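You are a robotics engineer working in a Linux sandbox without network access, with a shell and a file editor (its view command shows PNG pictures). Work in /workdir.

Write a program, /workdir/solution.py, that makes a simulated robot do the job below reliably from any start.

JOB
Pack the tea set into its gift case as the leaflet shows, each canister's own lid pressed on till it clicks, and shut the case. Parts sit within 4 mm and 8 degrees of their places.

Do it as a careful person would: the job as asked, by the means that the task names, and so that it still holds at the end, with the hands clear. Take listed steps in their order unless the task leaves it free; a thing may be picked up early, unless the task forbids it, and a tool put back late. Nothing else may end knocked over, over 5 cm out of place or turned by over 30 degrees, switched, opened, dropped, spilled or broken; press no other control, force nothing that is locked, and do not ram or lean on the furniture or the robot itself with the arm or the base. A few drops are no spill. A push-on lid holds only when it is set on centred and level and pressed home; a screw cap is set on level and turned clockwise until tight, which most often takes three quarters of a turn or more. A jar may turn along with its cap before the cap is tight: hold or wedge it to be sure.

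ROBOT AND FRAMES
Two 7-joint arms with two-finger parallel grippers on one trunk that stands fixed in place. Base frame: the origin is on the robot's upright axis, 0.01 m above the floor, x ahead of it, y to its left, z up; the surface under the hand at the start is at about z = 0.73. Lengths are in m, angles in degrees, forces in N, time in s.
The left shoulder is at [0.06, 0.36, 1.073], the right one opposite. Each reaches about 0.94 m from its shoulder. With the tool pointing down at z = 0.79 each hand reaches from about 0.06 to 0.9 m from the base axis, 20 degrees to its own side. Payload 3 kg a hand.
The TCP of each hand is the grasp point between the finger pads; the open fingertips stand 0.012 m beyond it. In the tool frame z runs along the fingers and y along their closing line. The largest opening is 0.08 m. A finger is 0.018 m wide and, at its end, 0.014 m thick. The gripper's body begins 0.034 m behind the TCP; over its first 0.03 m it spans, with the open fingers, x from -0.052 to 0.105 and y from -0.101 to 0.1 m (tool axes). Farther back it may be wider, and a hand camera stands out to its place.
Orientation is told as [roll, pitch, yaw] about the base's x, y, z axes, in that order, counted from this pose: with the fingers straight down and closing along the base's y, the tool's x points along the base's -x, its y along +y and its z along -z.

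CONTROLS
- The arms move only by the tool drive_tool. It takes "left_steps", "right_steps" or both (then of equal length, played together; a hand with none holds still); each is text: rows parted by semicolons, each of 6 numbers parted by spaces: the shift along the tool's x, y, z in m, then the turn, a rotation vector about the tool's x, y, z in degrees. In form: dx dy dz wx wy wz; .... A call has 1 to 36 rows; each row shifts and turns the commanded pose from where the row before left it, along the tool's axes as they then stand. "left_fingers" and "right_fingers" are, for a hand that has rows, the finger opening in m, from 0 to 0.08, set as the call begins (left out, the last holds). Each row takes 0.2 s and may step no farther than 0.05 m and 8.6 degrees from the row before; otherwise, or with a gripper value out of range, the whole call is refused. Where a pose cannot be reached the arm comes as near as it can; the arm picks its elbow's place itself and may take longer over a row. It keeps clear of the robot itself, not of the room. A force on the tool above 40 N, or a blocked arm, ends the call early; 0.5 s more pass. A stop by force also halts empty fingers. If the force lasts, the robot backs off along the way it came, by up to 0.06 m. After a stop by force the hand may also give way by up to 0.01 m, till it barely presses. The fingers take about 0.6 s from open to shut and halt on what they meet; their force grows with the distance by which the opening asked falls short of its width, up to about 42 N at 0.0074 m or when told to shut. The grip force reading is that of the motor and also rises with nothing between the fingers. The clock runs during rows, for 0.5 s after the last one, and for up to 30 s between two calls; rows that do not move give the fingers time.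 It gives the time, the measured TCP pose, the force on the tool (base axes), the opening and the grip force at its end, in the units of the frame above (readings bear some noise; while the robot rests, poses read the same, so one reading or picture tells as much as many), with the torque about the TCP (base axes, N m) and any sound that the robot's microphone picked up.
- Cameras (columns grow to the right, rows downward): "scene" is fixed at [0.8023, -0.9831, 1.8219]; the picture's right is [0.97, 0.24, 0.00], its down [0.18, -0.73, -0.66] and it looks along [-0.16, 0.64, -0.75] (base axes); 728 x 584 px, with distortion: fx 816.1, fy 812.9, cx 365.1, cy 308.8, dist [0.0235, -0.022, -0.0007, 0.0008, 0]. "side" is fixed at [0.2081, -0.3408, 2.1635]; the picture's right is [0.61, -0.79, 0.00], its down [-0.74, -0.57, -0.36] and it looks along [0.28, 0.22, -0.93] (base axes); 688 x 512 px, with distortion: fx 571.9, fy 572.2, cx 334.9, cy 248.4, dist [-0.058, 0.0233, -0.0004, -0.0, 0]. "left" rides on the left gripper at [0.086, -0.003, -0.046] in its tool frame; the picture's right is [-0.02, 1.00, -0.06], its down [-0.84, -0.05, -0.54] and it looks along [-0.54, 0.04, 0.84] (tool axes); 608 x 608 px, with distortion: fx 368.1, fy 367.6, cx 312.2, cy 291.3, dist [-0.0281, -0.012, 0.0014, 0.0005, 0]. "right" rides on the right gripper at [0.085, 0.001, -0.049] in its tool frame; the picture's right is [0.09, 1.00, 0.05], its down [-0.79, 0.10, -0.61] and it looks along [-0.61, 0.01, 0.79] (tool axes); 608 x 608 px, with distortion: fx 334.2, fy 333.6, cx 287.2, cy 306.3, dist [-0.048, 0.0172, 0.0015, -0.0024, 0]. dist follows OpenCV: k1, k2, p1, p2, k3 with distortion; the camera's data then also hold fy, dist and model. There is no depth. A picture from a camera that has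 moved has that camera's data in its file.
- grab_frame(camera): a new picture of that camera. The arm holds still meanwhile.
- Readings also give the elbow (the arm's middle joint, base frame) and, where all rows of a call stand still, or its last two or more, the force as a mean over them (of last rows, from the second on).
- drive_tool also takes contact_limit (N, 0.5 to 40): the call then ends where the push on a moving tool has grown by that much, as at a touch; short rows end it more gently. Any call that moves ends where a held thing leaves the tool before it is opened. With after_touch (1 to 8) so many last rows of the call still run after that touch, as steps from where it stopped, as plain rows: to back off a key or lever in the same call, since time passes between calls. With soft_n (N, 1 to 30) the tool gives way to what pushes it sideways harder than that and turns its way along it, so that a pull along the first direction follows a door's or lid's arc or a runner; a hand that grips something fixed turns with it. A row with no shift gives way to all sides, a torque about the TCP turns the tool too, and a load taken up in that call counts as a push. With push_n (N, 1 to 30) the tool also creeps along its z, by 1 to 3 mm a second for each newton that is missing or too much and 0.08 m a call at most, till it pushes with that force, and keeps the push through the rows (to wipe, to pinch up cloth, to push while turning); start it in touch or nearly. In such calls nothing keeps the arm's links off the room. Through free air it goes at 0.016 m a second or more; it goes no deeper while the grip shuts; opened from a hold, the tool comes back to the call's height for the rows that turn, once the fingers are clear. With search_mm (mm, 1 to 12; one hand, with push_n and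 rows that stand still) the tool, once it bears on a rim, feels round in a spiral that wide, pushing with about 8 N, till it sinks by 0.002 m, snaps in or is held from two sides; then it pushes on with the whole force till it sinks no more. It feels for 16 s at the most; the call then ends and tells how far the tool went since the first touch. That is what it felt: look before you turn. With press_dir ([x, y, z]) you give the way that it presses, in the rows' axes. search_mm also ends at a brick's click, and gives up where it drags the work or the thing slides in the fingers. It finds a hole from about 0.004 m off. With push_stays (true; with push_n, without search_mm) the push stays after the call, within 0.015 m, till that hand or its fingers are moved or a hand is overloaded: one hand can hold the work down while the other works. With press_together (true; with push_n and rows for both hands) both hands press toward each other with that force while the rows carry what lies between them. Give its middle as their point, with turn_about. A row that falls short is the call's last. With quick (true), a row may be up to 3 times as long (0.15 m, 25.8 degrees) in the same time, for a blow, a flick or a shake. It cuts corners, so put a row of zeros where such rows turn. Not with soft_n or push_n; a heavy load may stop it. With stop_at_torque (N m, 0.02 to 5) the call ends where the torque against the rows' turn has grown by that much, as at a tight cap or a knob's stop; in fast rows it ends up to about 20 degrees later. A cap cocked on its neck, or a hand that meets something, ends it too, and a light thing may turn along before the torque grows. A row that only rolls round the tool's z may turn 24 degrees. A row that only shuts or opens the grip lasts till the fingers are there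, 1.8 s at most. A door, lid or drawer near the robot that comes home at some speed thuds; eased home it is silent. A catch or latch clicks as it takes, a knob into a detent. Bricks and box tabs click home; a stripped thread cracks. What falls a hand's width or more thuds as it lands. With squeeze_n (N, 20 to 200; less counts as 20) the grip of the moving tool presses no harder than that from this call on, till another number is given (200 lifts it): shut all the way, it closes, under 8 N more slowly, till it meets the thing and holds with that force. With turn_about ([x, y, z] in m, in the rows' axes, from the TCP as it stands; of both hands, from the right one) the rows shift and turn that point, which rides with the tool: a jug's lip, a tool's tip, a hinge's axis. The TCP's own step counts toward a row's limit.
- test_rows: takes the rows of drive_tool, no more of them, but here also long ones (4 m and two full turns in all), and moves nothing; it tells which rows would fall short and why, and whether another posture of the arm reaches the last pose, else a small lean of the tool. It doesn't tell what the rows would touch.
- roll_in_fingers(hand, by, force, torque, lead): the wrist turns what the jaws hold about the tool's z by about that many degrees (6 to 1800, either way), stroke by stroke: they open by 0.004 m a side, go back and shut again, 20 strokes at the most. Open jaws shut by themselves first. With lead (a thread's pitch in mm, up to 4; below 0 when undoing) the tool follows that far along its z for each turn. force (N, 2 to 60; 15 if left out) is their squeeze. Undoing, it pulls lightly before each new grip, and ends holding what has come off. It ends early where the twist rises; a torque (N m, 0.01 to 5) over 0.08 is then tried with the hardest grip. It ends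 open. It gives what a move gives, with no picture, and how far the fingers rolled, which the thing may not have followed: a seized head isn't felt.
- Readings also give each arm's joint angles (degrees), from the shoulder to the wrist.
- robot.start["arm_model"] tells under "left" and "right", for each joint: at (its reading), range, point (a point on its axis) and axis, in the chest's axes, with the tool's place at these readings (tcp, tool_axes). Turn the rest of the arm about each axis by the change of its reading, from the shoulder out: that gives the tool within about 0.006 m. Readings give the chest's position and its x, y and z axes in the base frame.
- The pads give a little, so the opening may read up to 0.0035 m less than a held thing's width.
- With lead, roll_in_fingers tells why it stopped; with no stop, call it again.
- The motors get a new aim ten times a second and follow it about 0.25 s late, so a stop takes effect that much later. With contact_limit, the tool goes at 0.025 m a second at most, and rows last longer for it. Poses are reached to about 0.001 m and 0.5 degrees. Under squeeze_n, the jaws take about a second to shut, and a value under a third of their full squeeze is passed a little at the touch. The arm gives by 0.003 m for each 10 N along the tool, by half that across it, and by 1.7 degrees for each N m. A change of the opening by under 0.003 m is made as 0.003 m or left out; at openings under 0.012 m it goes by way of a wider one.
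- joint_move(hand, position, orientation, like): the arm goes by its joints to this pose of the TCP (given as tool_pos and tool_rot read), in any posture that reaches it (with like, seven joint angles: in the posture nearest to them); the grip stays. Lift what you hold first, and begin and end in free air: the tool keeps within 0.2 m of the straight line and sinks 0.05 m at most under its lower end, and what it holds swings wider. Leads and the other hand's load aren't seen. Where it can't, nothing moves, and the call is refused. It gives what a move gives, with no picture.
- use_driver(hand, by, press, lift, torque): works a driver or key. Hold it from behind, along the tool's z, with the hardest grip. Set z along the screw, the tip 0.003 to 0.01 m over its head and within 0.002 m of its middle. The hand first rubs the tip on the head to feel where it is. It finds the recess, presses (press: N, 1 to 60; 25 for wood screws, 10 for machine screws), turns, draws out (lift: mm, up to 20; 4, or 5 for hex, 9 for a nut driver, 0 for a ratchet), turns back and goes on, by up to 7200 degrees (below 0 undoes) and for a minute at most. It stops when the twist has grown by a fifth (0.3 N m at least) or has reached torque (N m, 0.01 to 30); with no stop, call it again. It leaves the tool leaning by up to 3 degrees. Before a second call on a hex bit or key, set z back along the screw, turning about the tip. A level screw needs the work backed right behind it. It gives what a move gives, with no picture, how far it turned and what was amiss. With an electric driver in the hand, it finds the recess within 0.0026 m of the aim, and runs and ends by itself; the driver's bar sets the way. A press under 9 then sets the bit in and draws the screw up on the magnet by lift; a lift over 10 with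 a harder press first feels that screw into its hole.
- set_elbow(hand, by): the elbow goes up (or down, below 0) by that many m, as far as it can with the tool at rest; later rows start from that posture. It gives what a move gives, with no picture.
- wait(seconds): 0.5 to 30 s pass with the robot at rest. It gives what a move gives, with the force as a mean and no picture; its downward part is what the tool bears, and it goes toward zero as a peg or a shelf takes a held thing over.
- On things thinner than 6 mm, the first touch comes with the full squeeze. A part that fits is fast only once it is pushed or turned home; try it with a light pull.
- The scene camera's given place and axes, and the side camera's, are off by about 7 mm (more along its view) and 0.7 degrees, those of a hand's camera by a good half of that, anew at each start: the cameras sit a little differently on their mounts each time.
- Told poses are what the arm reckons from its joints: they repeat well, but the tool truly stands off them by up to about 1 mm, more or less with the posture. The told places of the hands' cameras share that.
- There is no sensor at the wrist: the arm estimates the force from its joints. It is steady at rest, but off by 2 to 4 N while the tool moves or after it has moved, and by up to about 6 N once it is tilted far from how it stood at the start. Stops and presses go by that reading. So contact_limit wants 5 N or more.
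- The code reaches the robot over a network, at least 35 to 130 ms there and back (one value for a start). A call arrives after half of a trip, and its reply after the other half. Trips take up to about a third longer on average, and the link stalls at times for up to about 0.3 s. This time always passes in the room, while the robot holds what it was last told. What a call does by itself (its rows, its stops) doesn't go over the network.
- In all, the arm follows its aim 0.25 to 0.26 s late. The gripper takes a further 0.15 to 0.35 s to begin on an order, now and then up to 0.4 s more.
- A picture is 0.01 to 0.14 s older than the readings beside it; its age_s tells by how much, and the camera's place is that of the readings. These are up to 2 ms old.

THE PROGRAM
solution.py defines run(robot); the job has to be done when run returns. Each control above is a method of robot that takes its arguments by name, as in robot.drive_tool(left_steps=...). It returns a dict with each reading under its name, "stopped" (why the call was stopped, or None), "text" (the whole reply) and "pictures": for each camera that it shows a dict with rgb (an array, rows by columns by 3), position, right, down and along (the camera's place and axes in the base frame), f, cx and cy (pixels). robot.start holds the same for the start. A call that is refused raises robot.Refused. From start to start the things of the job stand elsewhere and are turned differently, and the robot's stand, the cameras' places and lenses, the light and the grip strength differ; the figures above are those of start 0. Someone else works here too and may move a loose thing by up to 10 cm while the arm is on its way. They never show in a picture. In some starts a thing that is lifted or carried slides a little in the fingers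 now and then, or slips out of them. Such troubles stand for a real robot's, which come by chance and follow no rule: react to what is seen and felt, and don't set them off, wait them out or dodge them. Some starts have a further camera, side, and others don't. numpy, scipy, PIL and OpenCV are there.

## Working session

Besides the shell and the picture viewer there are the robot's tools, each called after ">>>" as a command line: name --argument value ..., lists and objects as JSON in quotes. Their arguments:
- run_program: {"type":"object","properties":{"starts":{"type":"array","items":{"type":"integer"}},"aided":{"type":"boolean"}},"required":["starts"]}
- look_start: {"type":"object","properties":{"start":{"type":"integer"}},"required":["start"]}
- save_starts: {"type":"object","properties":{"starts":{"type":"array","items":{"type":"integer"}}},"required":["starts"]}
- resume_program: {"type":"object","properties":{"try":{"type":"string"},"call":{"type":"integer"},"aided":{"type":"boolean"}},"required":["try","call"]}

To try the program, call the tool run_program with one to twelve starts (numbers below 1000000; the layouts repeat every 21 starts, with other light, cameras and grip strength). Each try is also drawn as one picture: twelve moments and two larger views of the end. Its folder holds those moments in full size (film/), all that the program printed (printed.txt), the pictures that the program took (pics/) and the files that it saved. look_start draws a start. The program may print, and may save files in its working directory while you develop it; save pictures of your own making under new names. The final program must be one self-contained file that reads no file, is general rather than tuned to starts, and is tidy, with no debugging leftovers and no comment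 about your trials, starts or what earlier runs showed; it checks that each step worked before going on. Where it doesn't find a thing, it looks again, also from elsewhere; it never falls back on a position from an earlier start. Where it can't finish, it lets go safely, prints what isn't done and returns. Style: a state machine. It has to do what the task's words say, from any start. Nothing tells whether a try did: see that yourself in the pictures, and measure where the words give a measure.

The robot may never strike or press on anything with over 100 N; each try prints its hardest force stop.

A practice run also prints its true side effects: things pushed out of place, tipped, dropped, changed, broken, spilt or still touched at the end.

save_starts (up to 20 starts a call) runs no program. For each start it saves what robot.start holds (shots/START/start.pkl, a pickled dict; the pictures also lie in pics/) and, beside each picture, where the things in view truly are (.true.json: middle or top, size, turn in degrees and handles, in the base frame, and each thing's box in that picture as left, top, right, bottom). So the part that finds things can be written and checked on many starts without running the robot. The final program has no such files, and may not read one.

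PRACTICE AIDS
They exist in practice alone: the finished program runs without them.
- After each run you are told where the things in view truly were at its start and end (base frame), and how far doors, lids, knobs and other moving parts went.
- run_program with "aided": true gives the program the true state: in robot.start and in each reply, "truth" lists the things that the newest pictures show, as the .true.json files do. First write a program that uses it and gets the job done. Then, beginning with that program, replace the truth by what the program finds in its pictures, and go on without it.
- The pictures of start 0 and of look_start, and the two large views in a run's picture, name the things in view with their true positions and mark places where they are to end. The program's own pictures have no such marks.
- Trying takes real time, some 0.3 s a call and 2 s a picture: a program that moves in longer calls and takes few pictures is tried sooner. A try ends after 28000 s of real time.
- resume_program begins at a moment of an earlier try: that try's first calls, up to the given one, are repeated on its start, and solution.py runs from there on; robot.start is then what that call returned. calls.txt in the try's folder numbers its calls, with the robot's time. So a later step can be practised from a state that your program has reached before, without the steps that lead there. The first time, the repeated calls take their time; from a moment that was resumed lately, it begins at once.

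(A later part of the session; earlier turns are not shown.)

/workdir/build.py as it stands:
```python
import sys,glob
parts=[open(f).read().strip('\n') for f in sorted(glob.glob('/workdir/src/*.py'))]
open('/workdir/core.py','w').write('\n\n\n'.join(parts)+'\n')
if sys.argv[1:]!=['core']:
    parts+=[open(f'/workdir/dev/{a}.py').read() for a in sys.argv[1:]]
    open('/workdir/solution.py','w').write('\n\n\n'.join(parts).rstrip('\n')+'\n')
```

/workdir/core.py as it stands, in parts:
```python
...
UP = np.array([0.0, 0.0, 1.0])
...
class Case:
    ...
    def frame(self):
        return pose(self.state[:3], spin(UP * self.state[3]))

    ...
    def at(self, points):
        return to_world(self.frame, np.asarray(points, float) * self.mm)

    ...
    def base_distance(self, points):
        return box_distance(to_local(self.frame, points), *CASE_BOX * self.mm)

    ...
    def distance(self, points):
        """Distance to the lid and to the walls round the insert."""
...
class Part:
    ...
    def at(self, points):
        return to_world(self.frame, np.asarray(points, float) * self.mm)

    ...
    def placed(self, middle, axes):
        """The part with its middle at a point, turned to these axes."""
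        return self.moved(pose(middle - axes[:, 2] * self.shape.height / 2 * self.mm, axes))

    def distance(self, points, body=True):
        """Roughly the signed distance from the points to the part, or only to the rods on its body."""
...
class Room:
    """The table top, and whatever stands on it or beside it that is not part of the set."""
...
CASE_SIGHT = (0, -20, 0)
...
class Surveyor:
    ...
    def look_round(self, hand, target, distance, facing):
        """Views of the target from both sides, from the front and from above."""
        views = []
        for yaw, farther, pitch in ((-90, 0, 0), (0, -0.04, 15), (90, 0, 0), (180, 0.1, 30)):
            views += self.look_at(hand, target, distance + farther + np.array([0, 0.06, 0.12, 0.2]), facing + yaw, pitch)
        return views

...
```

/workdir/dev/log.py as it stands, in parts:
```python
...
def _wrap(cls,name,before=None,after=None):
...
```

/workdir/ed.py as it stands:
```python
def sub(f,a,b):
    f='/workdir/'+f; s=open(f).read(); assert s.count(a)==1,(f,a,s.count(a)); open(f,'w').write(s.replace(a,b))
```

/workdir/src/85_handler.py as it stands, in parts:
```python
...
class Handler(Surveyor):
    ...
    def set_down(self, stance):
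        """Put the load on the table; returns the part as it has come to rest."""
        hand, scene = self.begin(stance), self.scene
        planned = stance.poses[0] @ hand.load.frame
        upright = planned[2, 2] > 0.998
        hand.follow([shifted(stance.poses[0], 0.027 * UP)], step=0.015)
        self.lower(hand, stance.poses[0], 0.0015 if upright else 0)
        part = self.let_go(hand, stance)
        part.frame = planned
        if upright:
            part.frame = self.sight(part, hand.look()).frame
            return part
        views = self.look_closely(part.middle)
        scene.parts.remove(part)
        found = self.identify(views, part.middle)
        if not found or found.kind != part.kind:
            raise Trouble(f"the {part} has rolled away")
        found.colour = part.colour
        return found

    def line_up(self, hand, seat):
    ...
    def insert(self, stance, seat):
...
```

```bash
cd /workdir && cat > /tmp/e2.py <<'EOF'
import sys; sys.path.insert(0,'/workdir')
from ed import sub
sub('src/85_handler.py','''        found.colour = part.colour
        return found
''','''        found.colour, axes = part.colour, found.frame[:3, :3]
        if abs(axes[2, 2]) < 0.08 and axes[:, 2] @ planned[:3, 2] < -0.5:  # a lying cylinder looks alike both ways
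            found.frame = found.placed(found.middle, axes * (1, -1, -1)).frame
        return found
''')
EOF
python3 /tmp/e2.py; cat src/40_search.py; cat pic.py snap.py t3.py
```

```text
# ---------------------------------------------------------------- finding things

# Typical tints (see tint) of the parts, and of the floors of their wells.
PART_TINTS = {
    "cup": {"green": (-0.02, -0.54), "white": (0.27, -0.4)},
    "canister": {"blue": (-0.19, 0.24), "black": (0.0, 0.0), "red": (0.75, -0.2)},
    "lid": {"blue": (-0.26, 0.1), "black": (0.27, -0.32), "red": (1.35, -0.3)},
}
FLOOR_TINTS = {
    "cup": {"green": (0.07, -0.49), "white": (0.31, -0.35)},
    "canister": {"blue": (0.0, 0.08), "black": (0.3, -0.3), "red": (1.2, -0.37)},
}
# Radius and height of a ring on which the colour of the clay shows.
CLAY_RINGS = {"teapot": (27, 38), "clay lid": (16, 11)}
RESTING_TILTS = {"teapot": (0, 180), "clay lid": (0, 141), "beaker": (0, 89, 180), "strainer": (0, 59, 180),
                 "cup": (0, 81, 180), "canister": (0, 90, 180), "lid": (0, 90, 180)}


class Sight:
    """A level piece of plane as one view shows it: an image with rows along x and columns along y."""

    def __init__(self, view, grid, case):
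        coarse = cv2.resize(grid, None, fx=0.25, fy=0.25, interpolation=cv2.INTER_LINEAR)
        rays = view.eye - coarse
        sharpness = np.minimum(1, 0.2 * rays[..., 2] ** 2 / length(rays) ** 4) ** 0.5
        layers = np.dstack([view.project(coarse), sharpness * ~case.hides(view.eye, coarse)]).astype(np.float32)
        layers = cv2.resize(np.pad(layers, ((0, 1), (0, 1), (0, 0)), "edge"), None, fx=4, fy=4)
        layers = layers[:grid.shape[0], :grid.shape[1]]
        self.pixels = np.ascontiguousarray(layers[..., :2])
        self.weight = layers[..., 2] * view.shows(self.pixels)


def chroma(rgb):
    """Red and blue against green, as logarithms."""
    return np.log((rgb[..., ::2] + 6) / (rgb[..., 1:2] + 6))


def learn_table_colour(case, views):
    """Note for each camera what the table round the case looks like."""
    around = (case.at(circle(60)[:, None] * np.array([[200], [230], [260]]) + UP * CASE_BOX[0, 2])).reshape(-1, 3)
    for mount in dict.fromkeys(view.mount for view in views):
        colours = []
        for view in views:
            pixels = view.project(around)
            if view.mount is mount:
                colours.append(sample(view.rgb, pixels[view.shows(pixels) & ~case.hides(view.eye, around)]))
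        colours = chroma(np.vstack(colours))
        blueness = colours[:, 1] - colours[:, 0]
        mount.table_colour = np.median(colours[blueness >= np.percentile(blueness, 40)], axis=0)


def tint(spots, views, hidden):
    """The colour, against that of the table, at the points that spots(eye) gives; None if unseen."""
    colours = []
    for view in views:
        points = spots(view.eye)
        pixels = view.project(points)
        seen = view.shows(pixels) & ~hidden(view.eye, points)
        colours.append(chroma(sample(view.rgb, pixels[seen])) - view.mount.table_colour)
    colours = np.vstack(colours)
    return np.median(colours, axis=0) if len(colours) else None


def name_colours(tints, names, typical):
    """Share the colour names out among the tints, each name once."""
    cost = [[0.5 if found is None else length(found - typical[name]) ** 2 for name in names] for found in tints]
    return [names[k] for k in linear_sum_assignment(np.reshape(cost, (len(tints), len(names))))[1]]


def find_circles(views, case, area, height, radii, count):
    """The places in a level plane where the views best agree on circles of these radii."""
    step = 0.002
    grid = flat_grid(*area, step, height)
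    edges, weights = np.zeros(grid.shape[:2] + (2,), np.float32), np.zeros(grid.shape[:2], np.float32)
    for view in views:
        sight = Sight(view, grid, case)
        edges += edge_field(sample(view.lifted, sight.pixels), view.faint) * sight.weight[..., None]
        weights += sight.weight
    x, y, _ = np.moveaxis(flat_grid((-18, -18), (19, 19), 1.0, 0.0) * step, -1, 0)
    ring = sum(np.exp(-((np.hypot(x, y) - radius) / step) ** 2) for radius in radii)
    ring, angle = ring / ring.sum(), 2 * np.arctan2(x, y)
    score = (cv2.filter2D(edges[..., 0], -1, ring * np.cos(angle))
             + cv2.filter2D(edges[..., 1], -1, ring * np.sin(angle))) / (cv2.filter2D(weights, -1, ring) + 0.5)
    best = (score == ndimage.maximum_filter(score, 15)) & (score > 0.08)
    return grid[best][np.argsort(-score[best])[:count]]


def best_views(part, views, hidden, count=6):
    """The views that show the part largest and most completely."""
    points = part.at(circle(8) * part.shape.radius + UP * part.shape.top[0])
    worth = [(view.shows(view.project(points)) & ~hidden(view.eye, points)).mean() ** 2
             / length(view.eye - part.foot) for view in views]
    return [views[k] for k in np.argsort(worth)[::-1][:count] if worth[k] > 0.5]


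def turn_teapot(part, views, hidden):
    """Turn the teapot about its axis till its spout and handle lie where the views show them."""
    frames = [part.frame @ pose(axes=turn("z", angle)) for angle in range(0, 360, 2)]
    rods = np.array([part.moved(frame).at(part.shape.rods[:, :3]) for frame in frames])
    clay = sum(np.clip((chroma(sample(view.rgb, view.project(rods))) - view.mount.table_colour) @ (1, -1), 0.2, 0.7)
               .mean(axis=1) for view in views)
    likely = np.flatnonzero(clay == ndimage.maximum_filter1d(clay, 15, mode="wrap"))
    trials = [part.moved(frames[k - back]) for k in likely[np.argsort(-clay[likely])[:3]] for back in (0, 90)]
    for trial in trials:
        fit_outline(trial, views, hidden, [0.001, 0.001, 0, 0, 0, 5], reaches=(2.5, 1.5))
    part.frame = max(trials, key=lambda trial: outline_scores(trial, views, hidden)[0]).frame


def standing_candidates(kind, count, views, case, area):
    """Possible parts of this kind that stand on the table, each with its score."""
    height, radii = SHAPES[kind].top
    for top in find_circles(views, case, area, case.table + height * case.mm, np.array(radii) * case.mm, count):
        part = Part(kind, pose([*top[:2], case.table]), case.mm)
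        showing = best_views(part, views, case.hides)
        if not showing or case.base_distance(part.foot) < 0.015:
            continue
        if kind in CLAY_RINGS:
            radius, z = CLAY_RINGS[kind]
            colour = tint(lambda eye: part.at(circle(24) * radius + UP * z), showing, case.hides)
            if colour is None or colour[0] < 0.3:
                continue
        fit_outline(part, showing, case.hides, [0.002, 0.002, 0.0005, 0, 0, 0], reaches=(2.5, 1.5))
        if kind == "teapot":
            turn_teapot(part, showing, case.hides)
        yield outline_scores(part, showing, case.hides)[0], part


def find_standing(kinds, views, case, known=(), area=WORK_AREA):
    """Parts of the listed kinds that stand on the table, apart from those known."""
    wanted = list(kinds)
    candidates = [candidate for kind in dict.fromkeys(wanted)
                  for candidate in standing_candidates(kind, wanted.count(kind) + len(known) + 8, views, case, area)]
    found = []
    for score, part in sorted(candidates, key=lambda candidate: -candidate[0]):
        apart = all(length((part.foot - other.foot)[:2]) > 0.8 * (part.shape.radius + other.shape.radius) * case.mm
                    for other in [*known, *found])
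        if score > 0.36 and apart and part.kind in wanted:
            wanted.remove(part.kind)
            found.append(part)
    return found


def still_shows(part, views, hidden):
    """Whether the part is where it was, as far as the views tell."""
    showing, trial = best_views(part, views, hidden), part.moved(part.frame)
    fit_outline(trial, showing, hidden, [0.001, 0.001, 0.0005, 0, 0, 0], reaches=(2, 1.5))
    return not showing or outline_scores(trial, showing, hidden)[0] > 0.33


def attitudes(step):
    """Axes that point z in all directions, about so many degrees apart."""
    return [turn("z", yaw) @ turn("y", tilt) for tilt in np.arange(0, 181, step)
            for yaw in np.linspace(0, 360, max(1, round(360 / step * np.sin(np.radians(tilt)))), endpoint=False)]


def fit_freely(part, views, scene):
    """Fit the part's place and tilt to views from several sides; returns the share of its outline that agrees."""
    for reach in (4, 2.5, 1.5):
        agreeing = fit_outline(part, views, scene.hides, [0.004] * 3 + [12, 12, 5 * (part.kind == "teapot")],
                               part.frame[:3, :3], (reach,))
    return agreeing


def rough_poses(model, spot, views, scene, angle, reach, step):
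    """The model near the spot, in each attitude where it matches best; the best matches first."""
    shifts = np.array(list(itertools.product(np.arange(-reach, reach + step / 2, step), repeat=3)))
    showing, poses = best_views(model.placed(spot, np.eye(3)), views, scene.case.behind_lid, 4), []
    for axes in attitudes(angle):
        part = model.placed(spot, axes)
        possible = shifts[part.lowest + shifts[:, 2] > scene.case.table - step]
        if len(possible):
            scores = outline_scores(part, showing, nothing_hides, possible, round(step / MM))
            poses.append((scores.max(), model.placed(spot + possible[scores.argmax()], axes)))
    return [part for _, part in sorted(poses, key=lambda found: -found[0]) if not scene.crowds(part, 0.008)]


def find_fallen(kind, views, scene, spots, feet):
    """Poses in which a part of this kind might lie near one of the spots, or stand at one of the feet."""
    model = Part(kind, pose(), scene.case.mm)
    guesses = [part for part in map(model.moved, map(pose, feet)) if not scene.crowds(part, 0.008)]
    for spot in spots:
        rough = rough_poses(model, spot, views, scene, 22.5, 0.024, 0.004)[:8]
        if rough:
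            middle = np.median([part.middle for part in rough], axis=0)
            guesses += rough + rough_poses(model, middle, views, scene, 9, 0.01, 0.002)[:12]
    guesses.sort(key=lambda part: -fit_freely(part, views, scene))
    flipped = [part.placed(part.middle + along * part.frame[:3, 2], part.frame[:3, :3] @ turn("x", 180))
               for part in guesses[:3] for along in (-0.007, 0, 0.007)]
    guesses += [part for part in flipped if fit_freely(part, views, scene) > 0.3]
    for part in guesses if kind == "teapot" else ():
        turn_teapot(part, views, scene.hides)
    return [part for part in guesses if not scene.crowds(part, 0.003)]


def at_rest(part, views, scene):
    """The part fitted to the views in the nearest attitude in which it can rest on the bare table."""
    tipping = min(np.array(RESTING_TILTS[part.kind]) - part.tilt, key=abs)
    axes = spin(unit(np.cross(UP, part.frame[:3, 2])) * np.radians(tipping)) @ part.frame[:3, :3]
    resting = part.placed(part.middle, axes)
    resting.frame = shifted(resting.frame, [*(part.crown - resting.crown)[:2], scene.case.table - resting.lowest])
    fit_outline(resting, views, scene.hides, [0.002, 0.002, 0.0005, 0, 0, 5])
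    return resting


class Background:
    """The foam and the edges of the wells and of the known parts, and what of this the views fail to show."""

    def __init__(self, views, scene):
        self.views, self.scene = views, scene
        self.marks = [(view.eye, *map(np.concatenate, zip(self._edges(view), self._foam(view)))) for view in views]

    def _shows(self, view, points):
        hidden = self.scene.case.behind_lid(view.eye, points) | self.scene.parts_hide(view.eye, points)
        return view.shows(view.project(points)) & ~hidden

    def _edges(self, view):
        rims, along = self.scene.case.well_rims()
        seen = self._shows(view, rims)
        outlines = [part.edges(view, self.scene.without(part).hides)[:3] for part in self.scene.parts]
        points, ways, weights = map(np.concatenate, zip((rims[seen], along[seen], np.ones(seen.sum())), *outlines))
        pixels, normals = view.normals(points, ways)
        match = np.max([(sample(view.edge_field(), pixels + normals * offset) * doubled(normals)).sum(axis=1)
                        for offset in np.linspace(-1.5, 1.5, 5)], axis=0)
        return points, weights * (0.5 - match)

    def _foam(self, view):
        points = self.scene.case.foam()
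        points = points[self._shows(view, points)]
        colours = chroma(sample(view.rgb, view.project(points)))
        typical = np.median(colours, axis=0) if len(points) else 0
        return points, np.minimum(length(colours - typical) / 0.3, 1) - 0.5

    def evidence(self, part):
        """What speaks for a further part in this pose, less what speaks against it."""
        total, count = outline_match(part, self.views, self.scene.hides)
        screened = sum(lack[part.hides(eye, points)].sum() for eye, points, lack in self.marks)
        return total[0] - 0.3 * count + min(screened, 0.3 * screened)

    def gaps(self):
        """Places over the case where something seems to screen what is known, the clearest first."""
        grid = self.scene.case.at(np.stack([flat_grid(*CASE_BOX[:, :2], 6, z) for z in range(8, 70, 8)]))
        score = 0
        for eye, points, lack in self.marks:
            layers = zip(unit(grid - eye), np.cos(0.02 / length(grid - eye))[..., None])
            score += np.array([(rays @ unit(points - eye).T > cone) @ lack for rays, cone in layers])
        best = (score == ndimage.maximum_filter(score, 9)) & (score > 10)
        return list(grid[best][np.argsort(-score[best])])


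def odd_spots(views, scene):
    """Places on the table where the views show edges that nothing known accounts for, the clearest first."""
    grid = flat_grid(*WORK_AREA, 0.004, scene.case.table + 0.015)
    on_table = scene.room.inset(grid) > 0.02
    total, count = 0.0, 0.3
    for view in views:
        free = view.open_area.copy()
        for solid in known_solids(scene.case, scene.parts):
            view.blank(free, solid)
        sight = Sight(view, grid, scene.case)
        weight = np.sqrt(sight.weight) * sample(cv2.erode(free, np.ones((5, 5))), sight.pixels) * on_table
        weight[weight > 0] *= ~scene.room.hides(view.eye, grid[weight > 0])
        total += weight * (sample(cv2.dilate(length(view.edge_field()), np.ones((4, 4))), sight.pixels) > 0.6)
        count += weight
    score = ndimage.gaussian_filter(total / count, 4)
    best = (score == ndimage.maximum_filter(score, 17)) & (score > 0.1)
    return list(grid[best][np.argsort(-score[best])])


class Room:
    """The table top, and whatever stands on it or beside it that is not part of the set."""

    LOW, HIGH, STEP = np.array([0.1, -0.9]), np.array([1.3, 1.1]), 0.005
    LEVELS = np.arange(0, 0.37, 0.02)

    def __init__(self, views, case, parts):
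        self.table = case.table
        grid = flat_grid(self.LOW, self.HIGH, self.STEP, self.table)
        labels = [table_labels(view, case, parts) for view in views]
        votes = np.array([self._votes(view, label, grid) for view, label in zip(views, labels)])
        self._fit_edges(grid, votes.sum(axis=0) > 0)
        covered = ~(votes > 0).any(axis=0) & (self.inset(grid) > 0.01)
        solid = ndimage.binary_erosion(covered & (votes < 0).any(axis=0), iterations=2)
        solid = ndimage.binary_dilation(solid, np.ones((3, 3)), iterations=3, mask=covered)
        large = ndimage.binary_propagation(ndimage.binary_erosion(solid, iterations=10), mask=solid)
        ceiling = np.where(large, self.LEVELS[-2], 0.06)
        inner = self.inset(grid) > 0.03
        unseen = ((votes != 0).sum(axis=0) < 2) & inner & ~large & (case.base_distance(grid) > 0.02)
        self.strays = patch_middles(grid, solid & ~large & inner)
        self.doubts = self.strays + patch_middles(grid, ndimage.binary_erosion(unseen, iterations=5))
        layers = []
        for level in self.LEVELS:
            solid = solid & (level < ceiling)
            for view, label in zip(views, labels):
                solid[solid] = self._votes(view, label, grid[solid] + UP * level) <= 0
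            layers.append(solid)
        filled = np.dstack(layers[:1] + layers[:-1])
        self.heights = filled.sum(axis=2) * 0.02
        self.field = (ndimage.distance_transform_edt(~filled, (self.STEP, self.STEP, self.LEVELS[1]))
                      - 0.8 * self.STEP).astype(np.float32)

    @staticmethod
    def _votes(view, labels, points):
        pixels = view.project(points)
        at = np.clip(np.round(pixels), 0, view.size - 1).astype(int)
        return labels[at[..., 1], at[..., 0]] * view.shows(pixels)

    def _fit_edges(self, grid, bare):
        patches, _ = ndimage.label(ndimage.binary_opening(bare, iterations=2))
        large = np.bincount(patches.ravel()) > 0.01 / self.STEP ** 2
        top = grid[large[patches] & (patches > 0)]
        yaw = (cv2.minAreaRect(top[:, :2].astype(np.float32))[2] + 45) % 90 - 45
        along = top @ turn("z", yaw)
        self.frame = pose(turn("z", yaw) @ (along.min(axis=0) + along.max(axis=0)) / 2, turn("z", yaw))
        self.half = np.ptp(along, axis=0)[:2] / 2

    def inset(self, points):
        """How far the points lie within the table's edges."""
        return (self.half - np.abs(to_local(self.frame, points)[..., :2])).min(axis=-1)

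    def hides(self, eye, points):
        return np.any([self.distance(points + t * (eye - points)) < 0.008 for t in np.linspace(0, 0.9, 12) ** 2], axis=0)

    def distance(self, points):
        """Distance to the things on the table and to the walls along its far and left edges."""
        index = (points - (*self.LOW, self.table)) / (self.STEP, self.STEP, self.LEVELS[1])
        things = ndimage.map_coordinates(self.field, index.reshape(-1, 3).T, order=1, mode="nearest")
        above = np.maximum(0, points[..., 2] - self.table - self.LEVELS[-1])
        walls = (self.half - to_local(self.frame, points)[..., :2]).min(axis=-1)
        return np.minimum(np.hypot(things.reshape(above.shape), above), walls)


def patch_middles(grid, mask):
    """The middles of the mask's patches, the largest first."""
    patches, count = ndimage.label(mask)
    cells = [grid[patches == k + 1] for k in range(count)]
    return [patch.mean(axis=0) for patch in sorted(cells, key=len, reverse=True)]


def known_solids(case, parts):
    """Corners of convex solids that cover the case and the parts, with a margin."""
    yield case.at(corners(*CASE_BOX + [[-4], [4]]))
    for box in (LID_BOX, LID_TAB):
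        yield to_world(case.lid_frame(), corners(*box + [[-6], [6]]) * case.mm)
    for part in parts:
        yield from part.solids(4)


def table_labels(view, case, parts):
    """For each pixel: 1 on bare table, 0 on the case and the known parts, -1 on anything else."""
    red, blue = np.moveaxis(chroma(cv2.GaussianBlur(view.rgb, (0, 0), 1.5)) - view.mount.table_colour, -1, 0)
    limit = max(0.18, 0.42 * np.ptp(view.mount.table_colour))
    labels = np.where((np.abs(red - blue) < limit) & (np.abs(red + blue) < 0.25), 1, -1).astype(np.int8)
    for solid in known_solids(case, parts):
        view.blank(labels, solid)
    return labels
import sys
from ld import *
log=load(sys.argv[1]); ims=[]
for n in map(int,sys.argv[2:]):
    name,kw,r=log[n]; im=show(pic(r['pictures'][kw['camera']])['rgb']); cv2.putText(im,str(n),(3,16),0,.6,(255,255,255),1); ims.append(im)
w=min(len(ims),2 if len(ims)<5 else 3)
while len(ims)%w: ims.append(ims[0]*0)
im=np.vstack([np.hstack(ims[i:i+w]) for i in range(0,len(ims),w)])
if w==3: im=cv2.resize(im,None,fx=.75,fy=.75,interpolation=cv2.INTER_AREA)
for f in glob.glob('view/*'): os.remove(f)
cv2.imwrite('view/p.png',im)
from ld import *
import functools
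@functools.lru_cache(4)
def data(d): return load(d),pickle.load(open(f'/workdir/runs/{d}/snap.pkl','rb'))
class Lazy:
    def __init__(s,r): s._r=r
    def __getattr__(s,k):
        if isinstance(s._r,dict): s._r=room_from(s._r)
        return getattr(s._r,k)
def snap(d,n):
    log,S=data(d); s=S[n]; m=Mount.__new__(Mount); m.told,m.correction,m.table_colour=s['told'],s['corr'],s['tc']
    v=View(pic(log[n][2]['pictures'][s['hand']]),m,s['opening']); v.truth=log[n][2].get('truth'); v.opening=s['opening']
    case=Case([0,0,0],0); case.state=s['case']; case.lid_angle=s['lid']
    def P(t):
        p=Part(t[0],t[2],case.mm); p.colour=t[1]; p.packed=t[3]; return p
    ld=s['load'] and P(s['load'])
    return v,Scene([],case,Lazy(s.get('room')),[P(t) for t in s['parts']]),ld and ld.moved(v.tool@ld.frame)
def sheet(ims,w,name='p'):
    ims=list(ims)
    while len(ims)%w: ims.append(ims[0]*0)
    for f in glob.glob('/workdir/view/*'): os.remove(f)
    cv2.imwrite(f'/workdir/view/{name}.png',np.vstack([np.hstack(ims[i:i+w]) for i in range(0,len(ims),w)]))
def room_from(r):
    room=Room.__new__(Room); vars(room).update(r)
    filled=room.heights[...,None]>Room.LEVELS+0.001
    room.field=(ndimage.distance_transform_edt(~filled,(Room.STEP,Room.STEP,Room.LEVELS[1]))-.8*Room.STEP).astype(np.float32)
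    return room
def full(d,n):
    "scene with hands, as at the look of call n"
    import sc
    log,S=data(d); v,s,p=snap(d,n)
    link=Link(sc.FakeRobot(log[0][2])); s.hands=[Hand(link,h) for h in('left','right')]
    link.readings=[r for _,_,r in log[:n] if isinstance(r,dict) and 'time' in r][-1]
    s.room=room_from(S[n]['room']) if 'room' in S[n] else sc.scene_of(int(d.split('start')[1])).room
    for h in s.hands:
        h.aim=h.tool
        if h.name==S[n]['hand']:
            s.hand=h; h.load=p and p.moved(S[n]['load'][2])
    s.seats=leaflet_seats()
    for st in s.seats: st.part=next((q for q in s.parts if q.packed and q.kind==st.kind and length(q.foot-st.ideal(s.case).foot)<.01),None)
    s.view=v
    return s
def near(s,x,y): return min(s.parts,key=lambda p:length(p.foot[:2]-(x,y)))
def st(a): return a and '%s yaw %.0f lean %.0f cost %.1f'%(a.hand.name,heading(a.poses[0][:,1])-90,np.degrees(np.arcsin(a.poses[0][2,0])),a.cost)
def sviews(s):
    V,M,log=views(s.dir)
    for h in s.hands: vars(M[h.name]).update(vars(h.mount))
    V=list(V.values())
    for v in V: v.adjust(v.mount.correction)
    return V
from snap import *
import time,sys,re,core
np.set_printoptions(precision=1)
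def tru(v,p):
    T=[t for t in v.truth if 'case' not in t['name']]; t=min(T,key=lambda t:length(t['centre']-p.middle)); return t['name'],(t['centre']-p.middle)*1e3,t['tilt']
EV={}
_e=Background.evidence
def ev(s,p): EV[p]=_e(s,p); return EV[p]
Background.evidence=ev
def redo(run,n,kinds=None):
    l=[l for l in open(f'runs/{run}/out.txt') if l.startswith(f'{n} FALLEN')][0]
    place=np.array(re.findall(r"\[([-\d. ]+)\]",l)[0].split(),float)/1e3
    log,S=data(run); ns=[m for m in S if m<=n and S[m]['fr']=='look_at'][-4:]
    V=[snap(run,m)[0] for m in ns]; W=Surveyor.__new__(Surveyor); W.scene=snap(run,ns[-1])[1]; EV.clear(); t=time.time()
    W.scene.parts=[p for p in W.scene.parts if p.packed or length((p.middle-place)[:2])>.02]
    if kinds: core.lacking=lambda _:kinds
    r=W.identify(V,place); core.lacking=lacking
    P=sorted(EV,key=EV.get,reverse=True); rest=[p for p in P if min(abs(np.array(RESTING_TILTS[p.kind])-p.tilt))<1e-3]; free=[p for p in P if p not in rest]
    print(run,n,*([r,round(r.tilt),*tru(V[-1],r)] if r else [None]),'| free',[(round(p.tilt),round(EV[p])) for p in free[:1]],'rest',list({round(p.tilt):round(EV[p]) for p in rest[::-1]}.items()),'%.0fs'%(time.time()-t),flush=True)
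if __name__=='__main__':
    for a in sys.argv[1:]:
        run,ns=a.split(':')
        for n in ns.split(','): redo(run.replace('_','_start'),int(n))
```

```bash
cd /workdir && awk 'length>120 {print FILENAME": "FNR": "$0}' src/*.py; python3 -m pyflakes core.py 2>&1 | head; cat src/00_head.py src/60_hand.py
```

```text
src/40_search.py: 321:         return np.any([self.distance(points + t * (eye - points)) < 0.008 for t in np.linspace(0, 0.9, 12) ** 2], axis=0)
src/65_scene.py: 44:         return (part.lowest < self.case.table - allowed or np.min(gaps, axis=0).max() < -allowed or to_tall_things < 0.008
src/70_plan.py: 221:     to_case = np.min([np.minimum(case.base_distance(spots), case.distance(spots + 0.05 * UP)) for case in cases], axis=0)
src/80_worker.py: 57:             views += self.look_at(hand, target, distance + farther + np.array([0, 0.06, 0.12, 0.2]), facing + yaw, pitch)
src/80_worker.py: 169:             spots = [*odd[:1], *standing, case.at(CASE_SIGHT), *odd[1:3], *Room(views, case, scene.parts).doubts[:5], *odd[3:]]
src/80_worker.py: 179:         """Add to the scene the missing part that the views show at a place on the table or in the case, and return it."""
python3.13: No module named pyflakes
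"""Pack the tea set into its gift case and shut the case.

The hand cameras are calibrated on the wells of the case.  Every part is found
by fitting its outline to the pictures: on the table, in the fingers and in its
seat.  Moves are checked against a sphere model of the arm.  A state machine
(class Packer) takes the steps in the order of the leaflet.

Lengths are in metres and angles in degrees; tables of shapes are in mm at the
set's nominal size.
"""
import copy
import itertools
from collections import Counter

import cv2
import numpy as np
from scipy import ndimage
from scipy.optimize import least_squares, linear_sum_assignment
from scipy.spatial.distance import cdist
from scipy.spatial.transform import Rotation

MM = 1e-3
UP = np.array([0.0, 0.0, 1.0])
TOOL_DOWN = np.diag([-1.0, 1.0, -1.0])
TABLE_GUESS = 0.74


# ---------------------------------------------------------------- geometry

def unit(v):
    v = np.asarray(v, float)
    return v / np.maximum(np.linalg.norm(v, axis=-1, keepdims=True), 1e-12)


def length(v):
    return np.sqrt(np.einsum("...i,...i", v, v))


def wrap(angle):
    return (angle + 180.0) % 360.0 - 180.0


def turn(axis, angle):
    """Rotation matrix about 'x', 'y' or 'z'."""
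    return Rotation.from_euler(axis, angle, degrees=True).as_matrix()


def spin(rotvec):
    """Rotation matrix of a rotation vector in radians."""
    return Rotation.from_rotvec(rotvec).as_matrix()


def rotvec(matrix):
    return Rotation.from_matrix(matrix).as_rotvec()


def pose(position=(0, 0, 0), axes=np.eye(3)):
    frame = np.eye(4)
    frame[:3, :3], frame[:3, 3] = axes, position
    return frame


def tool_pose(position, yaw=0.0, pitch=0.0, roll=0.0):
    axes = Rotation.from_euler("xyz", [roll, pitch, yaw], degrees=True).as_matrix()
    return pose(position, axes @ TOOL_DOWN)


def shifted(frame, by):
    frame = np.array(frame)
    frame[..., :3, 3] += by
    return frame


def to_world(frame, points):
    return np.asarray(points, float) @ frame[:3, :3].T + frame[:3, 3]


def carried(frames, points):
    """The points as each of many frames carries them."""
    return points @ frames[:, :3, :3].transpose(0, 2, 1) + frames[:, None, :3, 3]


def to_local(frame, points):
    return (np.asarray(points, float) - frame[:3, 3]) @ frame[:3, :3]


def heading(direction):
    return np.degrees(np.arctan2(direction[1], direction[0]))


def gap(a, b):
    """Distance and angle between two poses."""
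    return length(a[:3, 3] - b[:3, 3]), np.degrees(length(rotvec(a[:3, :3].T @ b[:3, :3])))


def between(a, b, step, angle_step):
    """Evenly spaced poses after a, up to and including b."""
    distance, angle = gap(a, b)
    count = int(max(1, np.ceil(distance / step - 1e-6), np.ceil(angle / angle_step - 1e-6)))
    swing = rotvec(a[:3, :3].T @ b[:3, :3])
    return [pose(a[:3, 3] + t * (b[:3, 3] - a[:3, 3]), a[:3, :3] @ spin(t * swing))
            for t in np.arange(1, count + 1) / count]


def circle(count):
    angle = np.arange(count) * 2 * np.pi / count
    return np.stack([np.cos(angle), np.sin(angle), np.zeros(count)], axis=1)


def corners(low, high):
    return np.array(list(itertools.product(*zip(low, high))), float)


def box_distance(points, low, high):
    """Signed distance from points to a box along the axes."""
    beyond = np.maximum(low - points, points - high)
    deepest = np.maximum(np.maximum(beyond[..., 0], beyond[..., 1]), beyond[..., -1])
    return length(np.maximum(beyond, 0)) + np.minimum(deepest, 0)


def softened(residuals, scale):
    """Residuals whose squares sum to a Cauchy loss, so that outliers count little."""
    return np.sign(residuals) * scale * np.sqrt(np.log1p((residuals / scale) ** 2))
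class Trouble(Exception):
    """A step did not go as it should."""


class Link:
    """The robot, and its latest readings."""

    def __init__(self, robot):
        self.robot = robot
        self.readings = robot.start
        self.sounds = ""

    def call(self, control, **arguments):
        self.readings = getattr(self.robot, control)(**arguments)
        self.sounds += str(self.readings.get("heard") or "")
        return self.readings["stopped"]


class Hand:
    """One arm with its gripper and camera."""

    def __init__(self, link, name):
        self.link, self.name = link, name
        start = link.readings
        chest = pose(start["chest position"], np.array(start["chest axes"]).T)
        self.arm = Arm(start["arm_model"][name], chest)
        self.side = np.sign(self.arm.shoulder[1])
        self.rest_pose = tool_pose((0.33, self.arm.shoulder[1], 1.2))
        self.rest_joints = self.arm.natural(self.rest_pose[None])[0][0]
        centres, radii = self.arm.spheres(self.arm.forward(self.rest_joints[None])[1])
        self.rest_spheres = (np.vstack([centres[0], self.arm.shoulder, to_world(self.rest_pose, -0.07 * UP)]),
                             np.concatenate([radii, [0.12, 0.12]]) + 0.02)
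        self.mount = Mount(self._picture(), self.tool)
        self.aim = self.tool  # the commanded pose
        self.load = None  # what the fingers hold, as a part in the tool's frame
        self.load_width = 0.0
        self.taken_at = None  # the tool's pose when the load was gripped

    def _reading(self, key):
        return np.array(self.link.readings[f"{self.name}_{key}"], float)

    def _picture(self):
        return self.link.robot.grab_frame(camera=self.name)["pictures"][self.name]

    @property
    def tool(self):
        roll, pitch, yaw = self._reading("tool_rot")
        return tool_pose(self._reading("tool_pos"), yaw, pitch, roll)

    @property
    def joints(self):
        return np.radians(self._reading("joint angles"))

    @property
    def opening(self):
        return float(self._reading("opening"))

    def feel_load(self):
        """Raise Trouble if the fingers don't hold what they should."""
        if self.load and (abs(self.opening + 0.0015 - self.load_width) > 0.006 or self._reading("grasp_force") < 5):
            lost, self.load = self.load, None
            raise Trouble(f"the {lost} is not in the fingers")

    def look(self):
        return View(self._picture(), self.mount, self.opening)

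    def follow(self, waypoints, step=0.025, fingers=None, rest=0, **options):
        """Drive through the poses and rest for so many rows; returns why it was stopped, or None."""
        poses = [self.aim]
        for waypoint in waypoints:
            poses += between(poses[-1], waypoint, step, min(8.0, 400 * step))
        poses += poses[-1:] * rest
        if fingers is not None:
            options[f"{self.name}_fingers"] = float(np.clip(fingers, 0, 0.08))
        moves = [np.linalg.inv(a) @ b for a, b in zip(poses, poses[1:])]
        rows = [" ".join(f"{v:.6f}" for v in (*move[:3, 3], *np.degrees(rotvec(move[:3, :3])))) for move in moves]
        for first in range(0, len(rows), 36):
            options[f"{self.name}_steps"] = "; ".join(rows[first:first + 36])
            stopped = self.link.call("drive_tool", **options)
            if stopped:
                break
        tool, self.aim = self.tool, poses[-1]
        if stopped:
            way = [each for a, b in zip(poses, poses[1:]) for each in between(a, b, step / 10, 1.0)]
            self.aim = min(way, key=lambda each: np.dot(gap(each, tool), (1, MM)))
        if "push_n" in options or np.dot(gap(self.aim, tool), (1, MM)) > 0.006:
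            self.aim = tool
        self.feel_load()
        return stopped

    def swing(self, target, joints):
        """Go to a pose by the joints, in the posture given; returns why it was stopped, or None.

        A wide swing is made in halves, since the robot would choose a way of its own for it.
        """
        halfway = (self.joints + joints) / 2
        middle = self.arm.forward(halfway[None])[0][0]
        straight = (self.tool + target) / 2
        if length((middle - straight)[:3, 3]) > 0.045 or middle[2, :3] @ unit(straight[2, :3]) < 0.97:
            stopped = self.swing(middle, halfway)
            if stopped:
                return stopped
        roll_pitch_yaw = Rotation.from_matrix(target[:3, :3] @ TOOL_DOWN).as_euler("xyz", degrees=True)
        try:
            stopped = self.link.call("joint_move", hand=self.name, position=target[:3, 3].tolist(),
                                     orientation=roll_pitch_yaw.tolist(), like=np.degrees(joints).tolist())
            self.aim = self.tool if stopped else target
        except self.link.robot.Refused:
            way = self.arm.forward(np.linspace(self.joints, joints, 12)[1:-1])[0]
            stopped = self.follow([*way, target])
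        self.feel_load()
        return stopped or ("out of reach" if gap(self.tool, target)[0] > 0.005 else None)
```

```bash
cd /workdir && sed -n 36,48p src/65_scene.py
```

```text
    def hides(self, eye, points):
        return self.case.hides(eye, points) | self.parts_hide(eye, points)

    def crowds(self, part, allowed):
        """Whether the part would reach into the table, the foam or another thing by more than is allowed."""
        core = part.at([(0, 0, height) for height in np.linspace(0.3, 0.7, 3) * part.shape.height])
        gaps = [self.case.base_distance(core + 0.01 * UP), *(other.distance(core) for other in self.parts)]
        to_tall_things = self.room.distance(np.append(part.middle[:2], self.case.table + 0.08))
        return (part.lowest < self.case.table - allowed or np.min(gaps, axis=0).max() < -allowed or to_tall_things < 0.008
                or any(length(part.middle - other.middle) < 0.019 for other in self.parts))

    def settle(self, part):
        """Put the part exactly upright if it stands on the table or in a well, and on the table if it lies there."""
```

```bash
cd /workdir && cat > /tmp/e3.py <<'EOF'
import sys; sys.path.insert(0,'/workdir')
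from ed import sub
sub('src/40_search.py','''        return np.any([self.distance(points + t * (eye - points)) < 0.008 for t in np.linspace(0, 0.9, 12) ** 2], axis=0)
''','''        shares = np.linspace(0, 0.9, 12) ** 2
        return np.any([self.distance(points + share * (eye - points)) < 0.008 for share in shares], axis=0)
''')
sub('src/65_scene.py','''.max() < -allowed or to_tall_things < 0.008
                or any(''','''.max() < -allowed
                or to_tall_things < 0.008 or any(''')
sub('src/70_plan.py','''    to_case = np.min([np.minimum(case.base_distance(spots), case.distance(spots + 0.05 * UP)) for case in cases], axis=0)
''','''    to_case = np.min([(case.base_distance(spots), case.distance(spots + 0.05 * UP)) for case in cases], axis=(0, 1))
''')
sub('src/80_worker.py','''        views = []
        for yaw, farther, pitch in''','''        views, distances = [], distance + np.array([0, 0.06, 0.12, 0.2])
        for yaw, farther, pitch in''')
sub('src/80_worker.py','''distance + farther + np.array([0, 0.06, 0.12, 0.2]), facing''','''distances + farther, facing''')
sub('src/80_worker.py','''            spots = [*odd[:1], *standing, case.at(CASE_SIGHT), *odd[1:3], *Room(views, case, scene.parts).doubts[:5], *odd[3:]]
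''','''            doubts = Room(views, case, scene.parts).doubts
            spots = [*odd[:1], *standing, case.at(CASE_SIGHT), *odd[1:3], *doubts[:5], *odd[3:]]
''')
sub('src/80_worker.py','''"""Add to the scene the missing part that the views show at a place on the table or in the case, and return it."""''',
'''"""Add to the scene the missing part that the views show at a place on the table or in the case; returns it."""''')
EOF
python3 /tmp/e3.py; python3 build.py log rec; awk 'length>120 {print FILENAME": "FNR": "$0}' src/*.py
cat > unused.py <<'EOF'
import ast,re,collections
s=open('/workdir/core.py').read(); t=ast.parse(s)
names=collections.Counter(re.findall(r'[A-Za-z_]\w*',s))
for n in ast.walk(t):
    if isinstance(n,(ast.FunctionDef,ast.ClassDef)) and names[n.name]<2 and not n.name.startswith('__'): print('unused def',n.name)
    if isinstance(n,ast.alias) and names[n.asname or n.name]<2: print('unused import',n.name)
for n in t.body:
    if isinstance(n,ast.Assign):
        for x in ast.walk(n.targets[0]):
            if isinstance(x,ast.Name) and names[x.id]<2: print('unused const',x.id)
loads={n.attr for n in ast.walk(t) if isinstance(n,ast.Attribute) and isinstance(n.ctx,ast.Load)}
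print('attrs never read',{n.attr for n in ast.walk(t) if isinstance(n,ast.Attribute) and isinstance(n.ctx,ast.Store)}-loads)
for f in ast.walk(t):
    if isinstance(f,ast.FunctionDef):
        L={n.id for n in ast.walk(f) if isinstance(n,ast.Name) and isinstance(n.ctx,ast.Load)}
        S={n.id for n in ast.walk(f) if isinstance(n,ast.Name) and isinstance(n.ctx,ast.Store)}|{a.arg for a in f.args.args}
        u=S-L-{'_','self'}
        if u: print('unused locals',f.name,u)
EOF
python3 unused.py; grep -n "def base_distance" -A8 src/20_case.py
```

```text
attrs never read {'heights'}
51:    def base_distance(self, points):
52-        return box_distance(to_local(self.frame, points), *CASE_BOX * self.mm)
53-
54-    def under(self, points):
55-        """Whether the case lies under each point."""
56-        return (np.abs(to_local(self.frame, points)[..., :2]) < CASE_BOX[1, :2] * self.mm).all(axis=-1)
57-
58-    def distance(self, points):
59-        """Distance to the lid and to the walls round the insert."""
```

```bash
cd /workdir && cat > /tmp/e4.py <<'EOF'
import sys; sys.path.insert(0,'/workdir')
from ed import sub
sub('src/40_search.py','''        self.heights = filled.sum(axis=2) * 0.02
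''','')
open('/workdir/dev/log.py','a').write("_wrap(Room,'__init__',after=lambda r,c,fr,s,*a:setattr(s,'heights',(s.field<0).sum(axis=2)*.02))\n")
EOF
python3 /tmp/e4.py; python3 build.py log rec; python3 -c "import solution"; cat rep.py t7.py
```

```text
import sys,glob,re,numpy as np
for d in sorted(glob.glob(f'/workdir/runs/{sys.argv[1]}*'),key=lambda d:(d.split('_')[0],int(re.findall(r'start(\d+)',d)[0]))):
    L=open(d+'/out.txt').read().split('\n'); out=[]; pick=''; ls=-9; snaps=0
    for l in L:
        w=l.split()
        if len(w)<2: continue
        v=lambda:np.array(re.findall(r'\[(.*?)\]',l)[0].split(),float); l=re.sub(' +',' ',l)
        if w[1]=='PICK': pick=' <'+re.sub(r'\[.*\] ','',l.split('PICK ')[1])+'>'; continue
        if w[1] in('==','fit','case','calib','grip','INSERT','SETDOWN','pressed','lid','down'): continue
        if w[1]=='depth' and abs(v()[2])<(2.6 if re.search('(red|black|blue) lid',pick) else 2.6): continue
        if w[1]=='sits' and np.linalg.norm(v()*(1,1,.6))<2.2 and float(w[-1])<(9 if 'cup' in l else 3.5) and float(w[-4])>.45: continue
        if w[1]=='sight':
            B=[np.array(b.split(),float) for b in re.findall(r'\[(.*?)\]',l)]
            if np.abs(B[0]).max()<2.5 and (len(B)<2 or np.abs(B[1][:2]).max()<2.2 or np.abs(B[1]).max()>30): continue
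        if 'None heard: snap' in l: snaps+=1; continue
        if w[1]=='~SLID':
            n=int(w[0]); same=n-ls<5 and np.abs(v()-lv).max()<2; ls=n; lv=v()
            if same: continue
        out.append(l[:260].replace('; the commanded pose is now the measured one','').replace(' heard: None','')+(pick if w[1] in('depth','sits','TROUBLE') else ''))
    print('---',d.split('/')[-1],'snaps',snaps,[l for l in L if '==' in l][-1]); print('\n'.join(out))
from ld import *
import sys
for d in sorted(glob.glob(f'/workdir/runs/{sys.argv[1]}*')):
    d=d.split('/')[-1]; log=load(d); last=None; out=[]
    st={int(l.split()[0]):l.split()[2] for l in open(f'runs/{d}/out.txt') if ' == ' in l}
    for n,(name,kw,r) in enumerate(log):
        if isinstance(r,dict):
            T=[t for t in r.get('truth') or [] if 'case' in t['name'] and 'lid' not in t['name']]
            if T:
                c=np.array([*T[0]['centre'][:2],T[0]['yaw']*1e-3])
                if last is not None and 0.0015<np.abs(c-last[1]).max()<0.02: out.append(f"{last[0]}-{n} {st[max(k for k in st if k<n)]} {np.round((c-last[1])*1e3).astype(int)}")
                last=(n,c)
    print(d,out)
```

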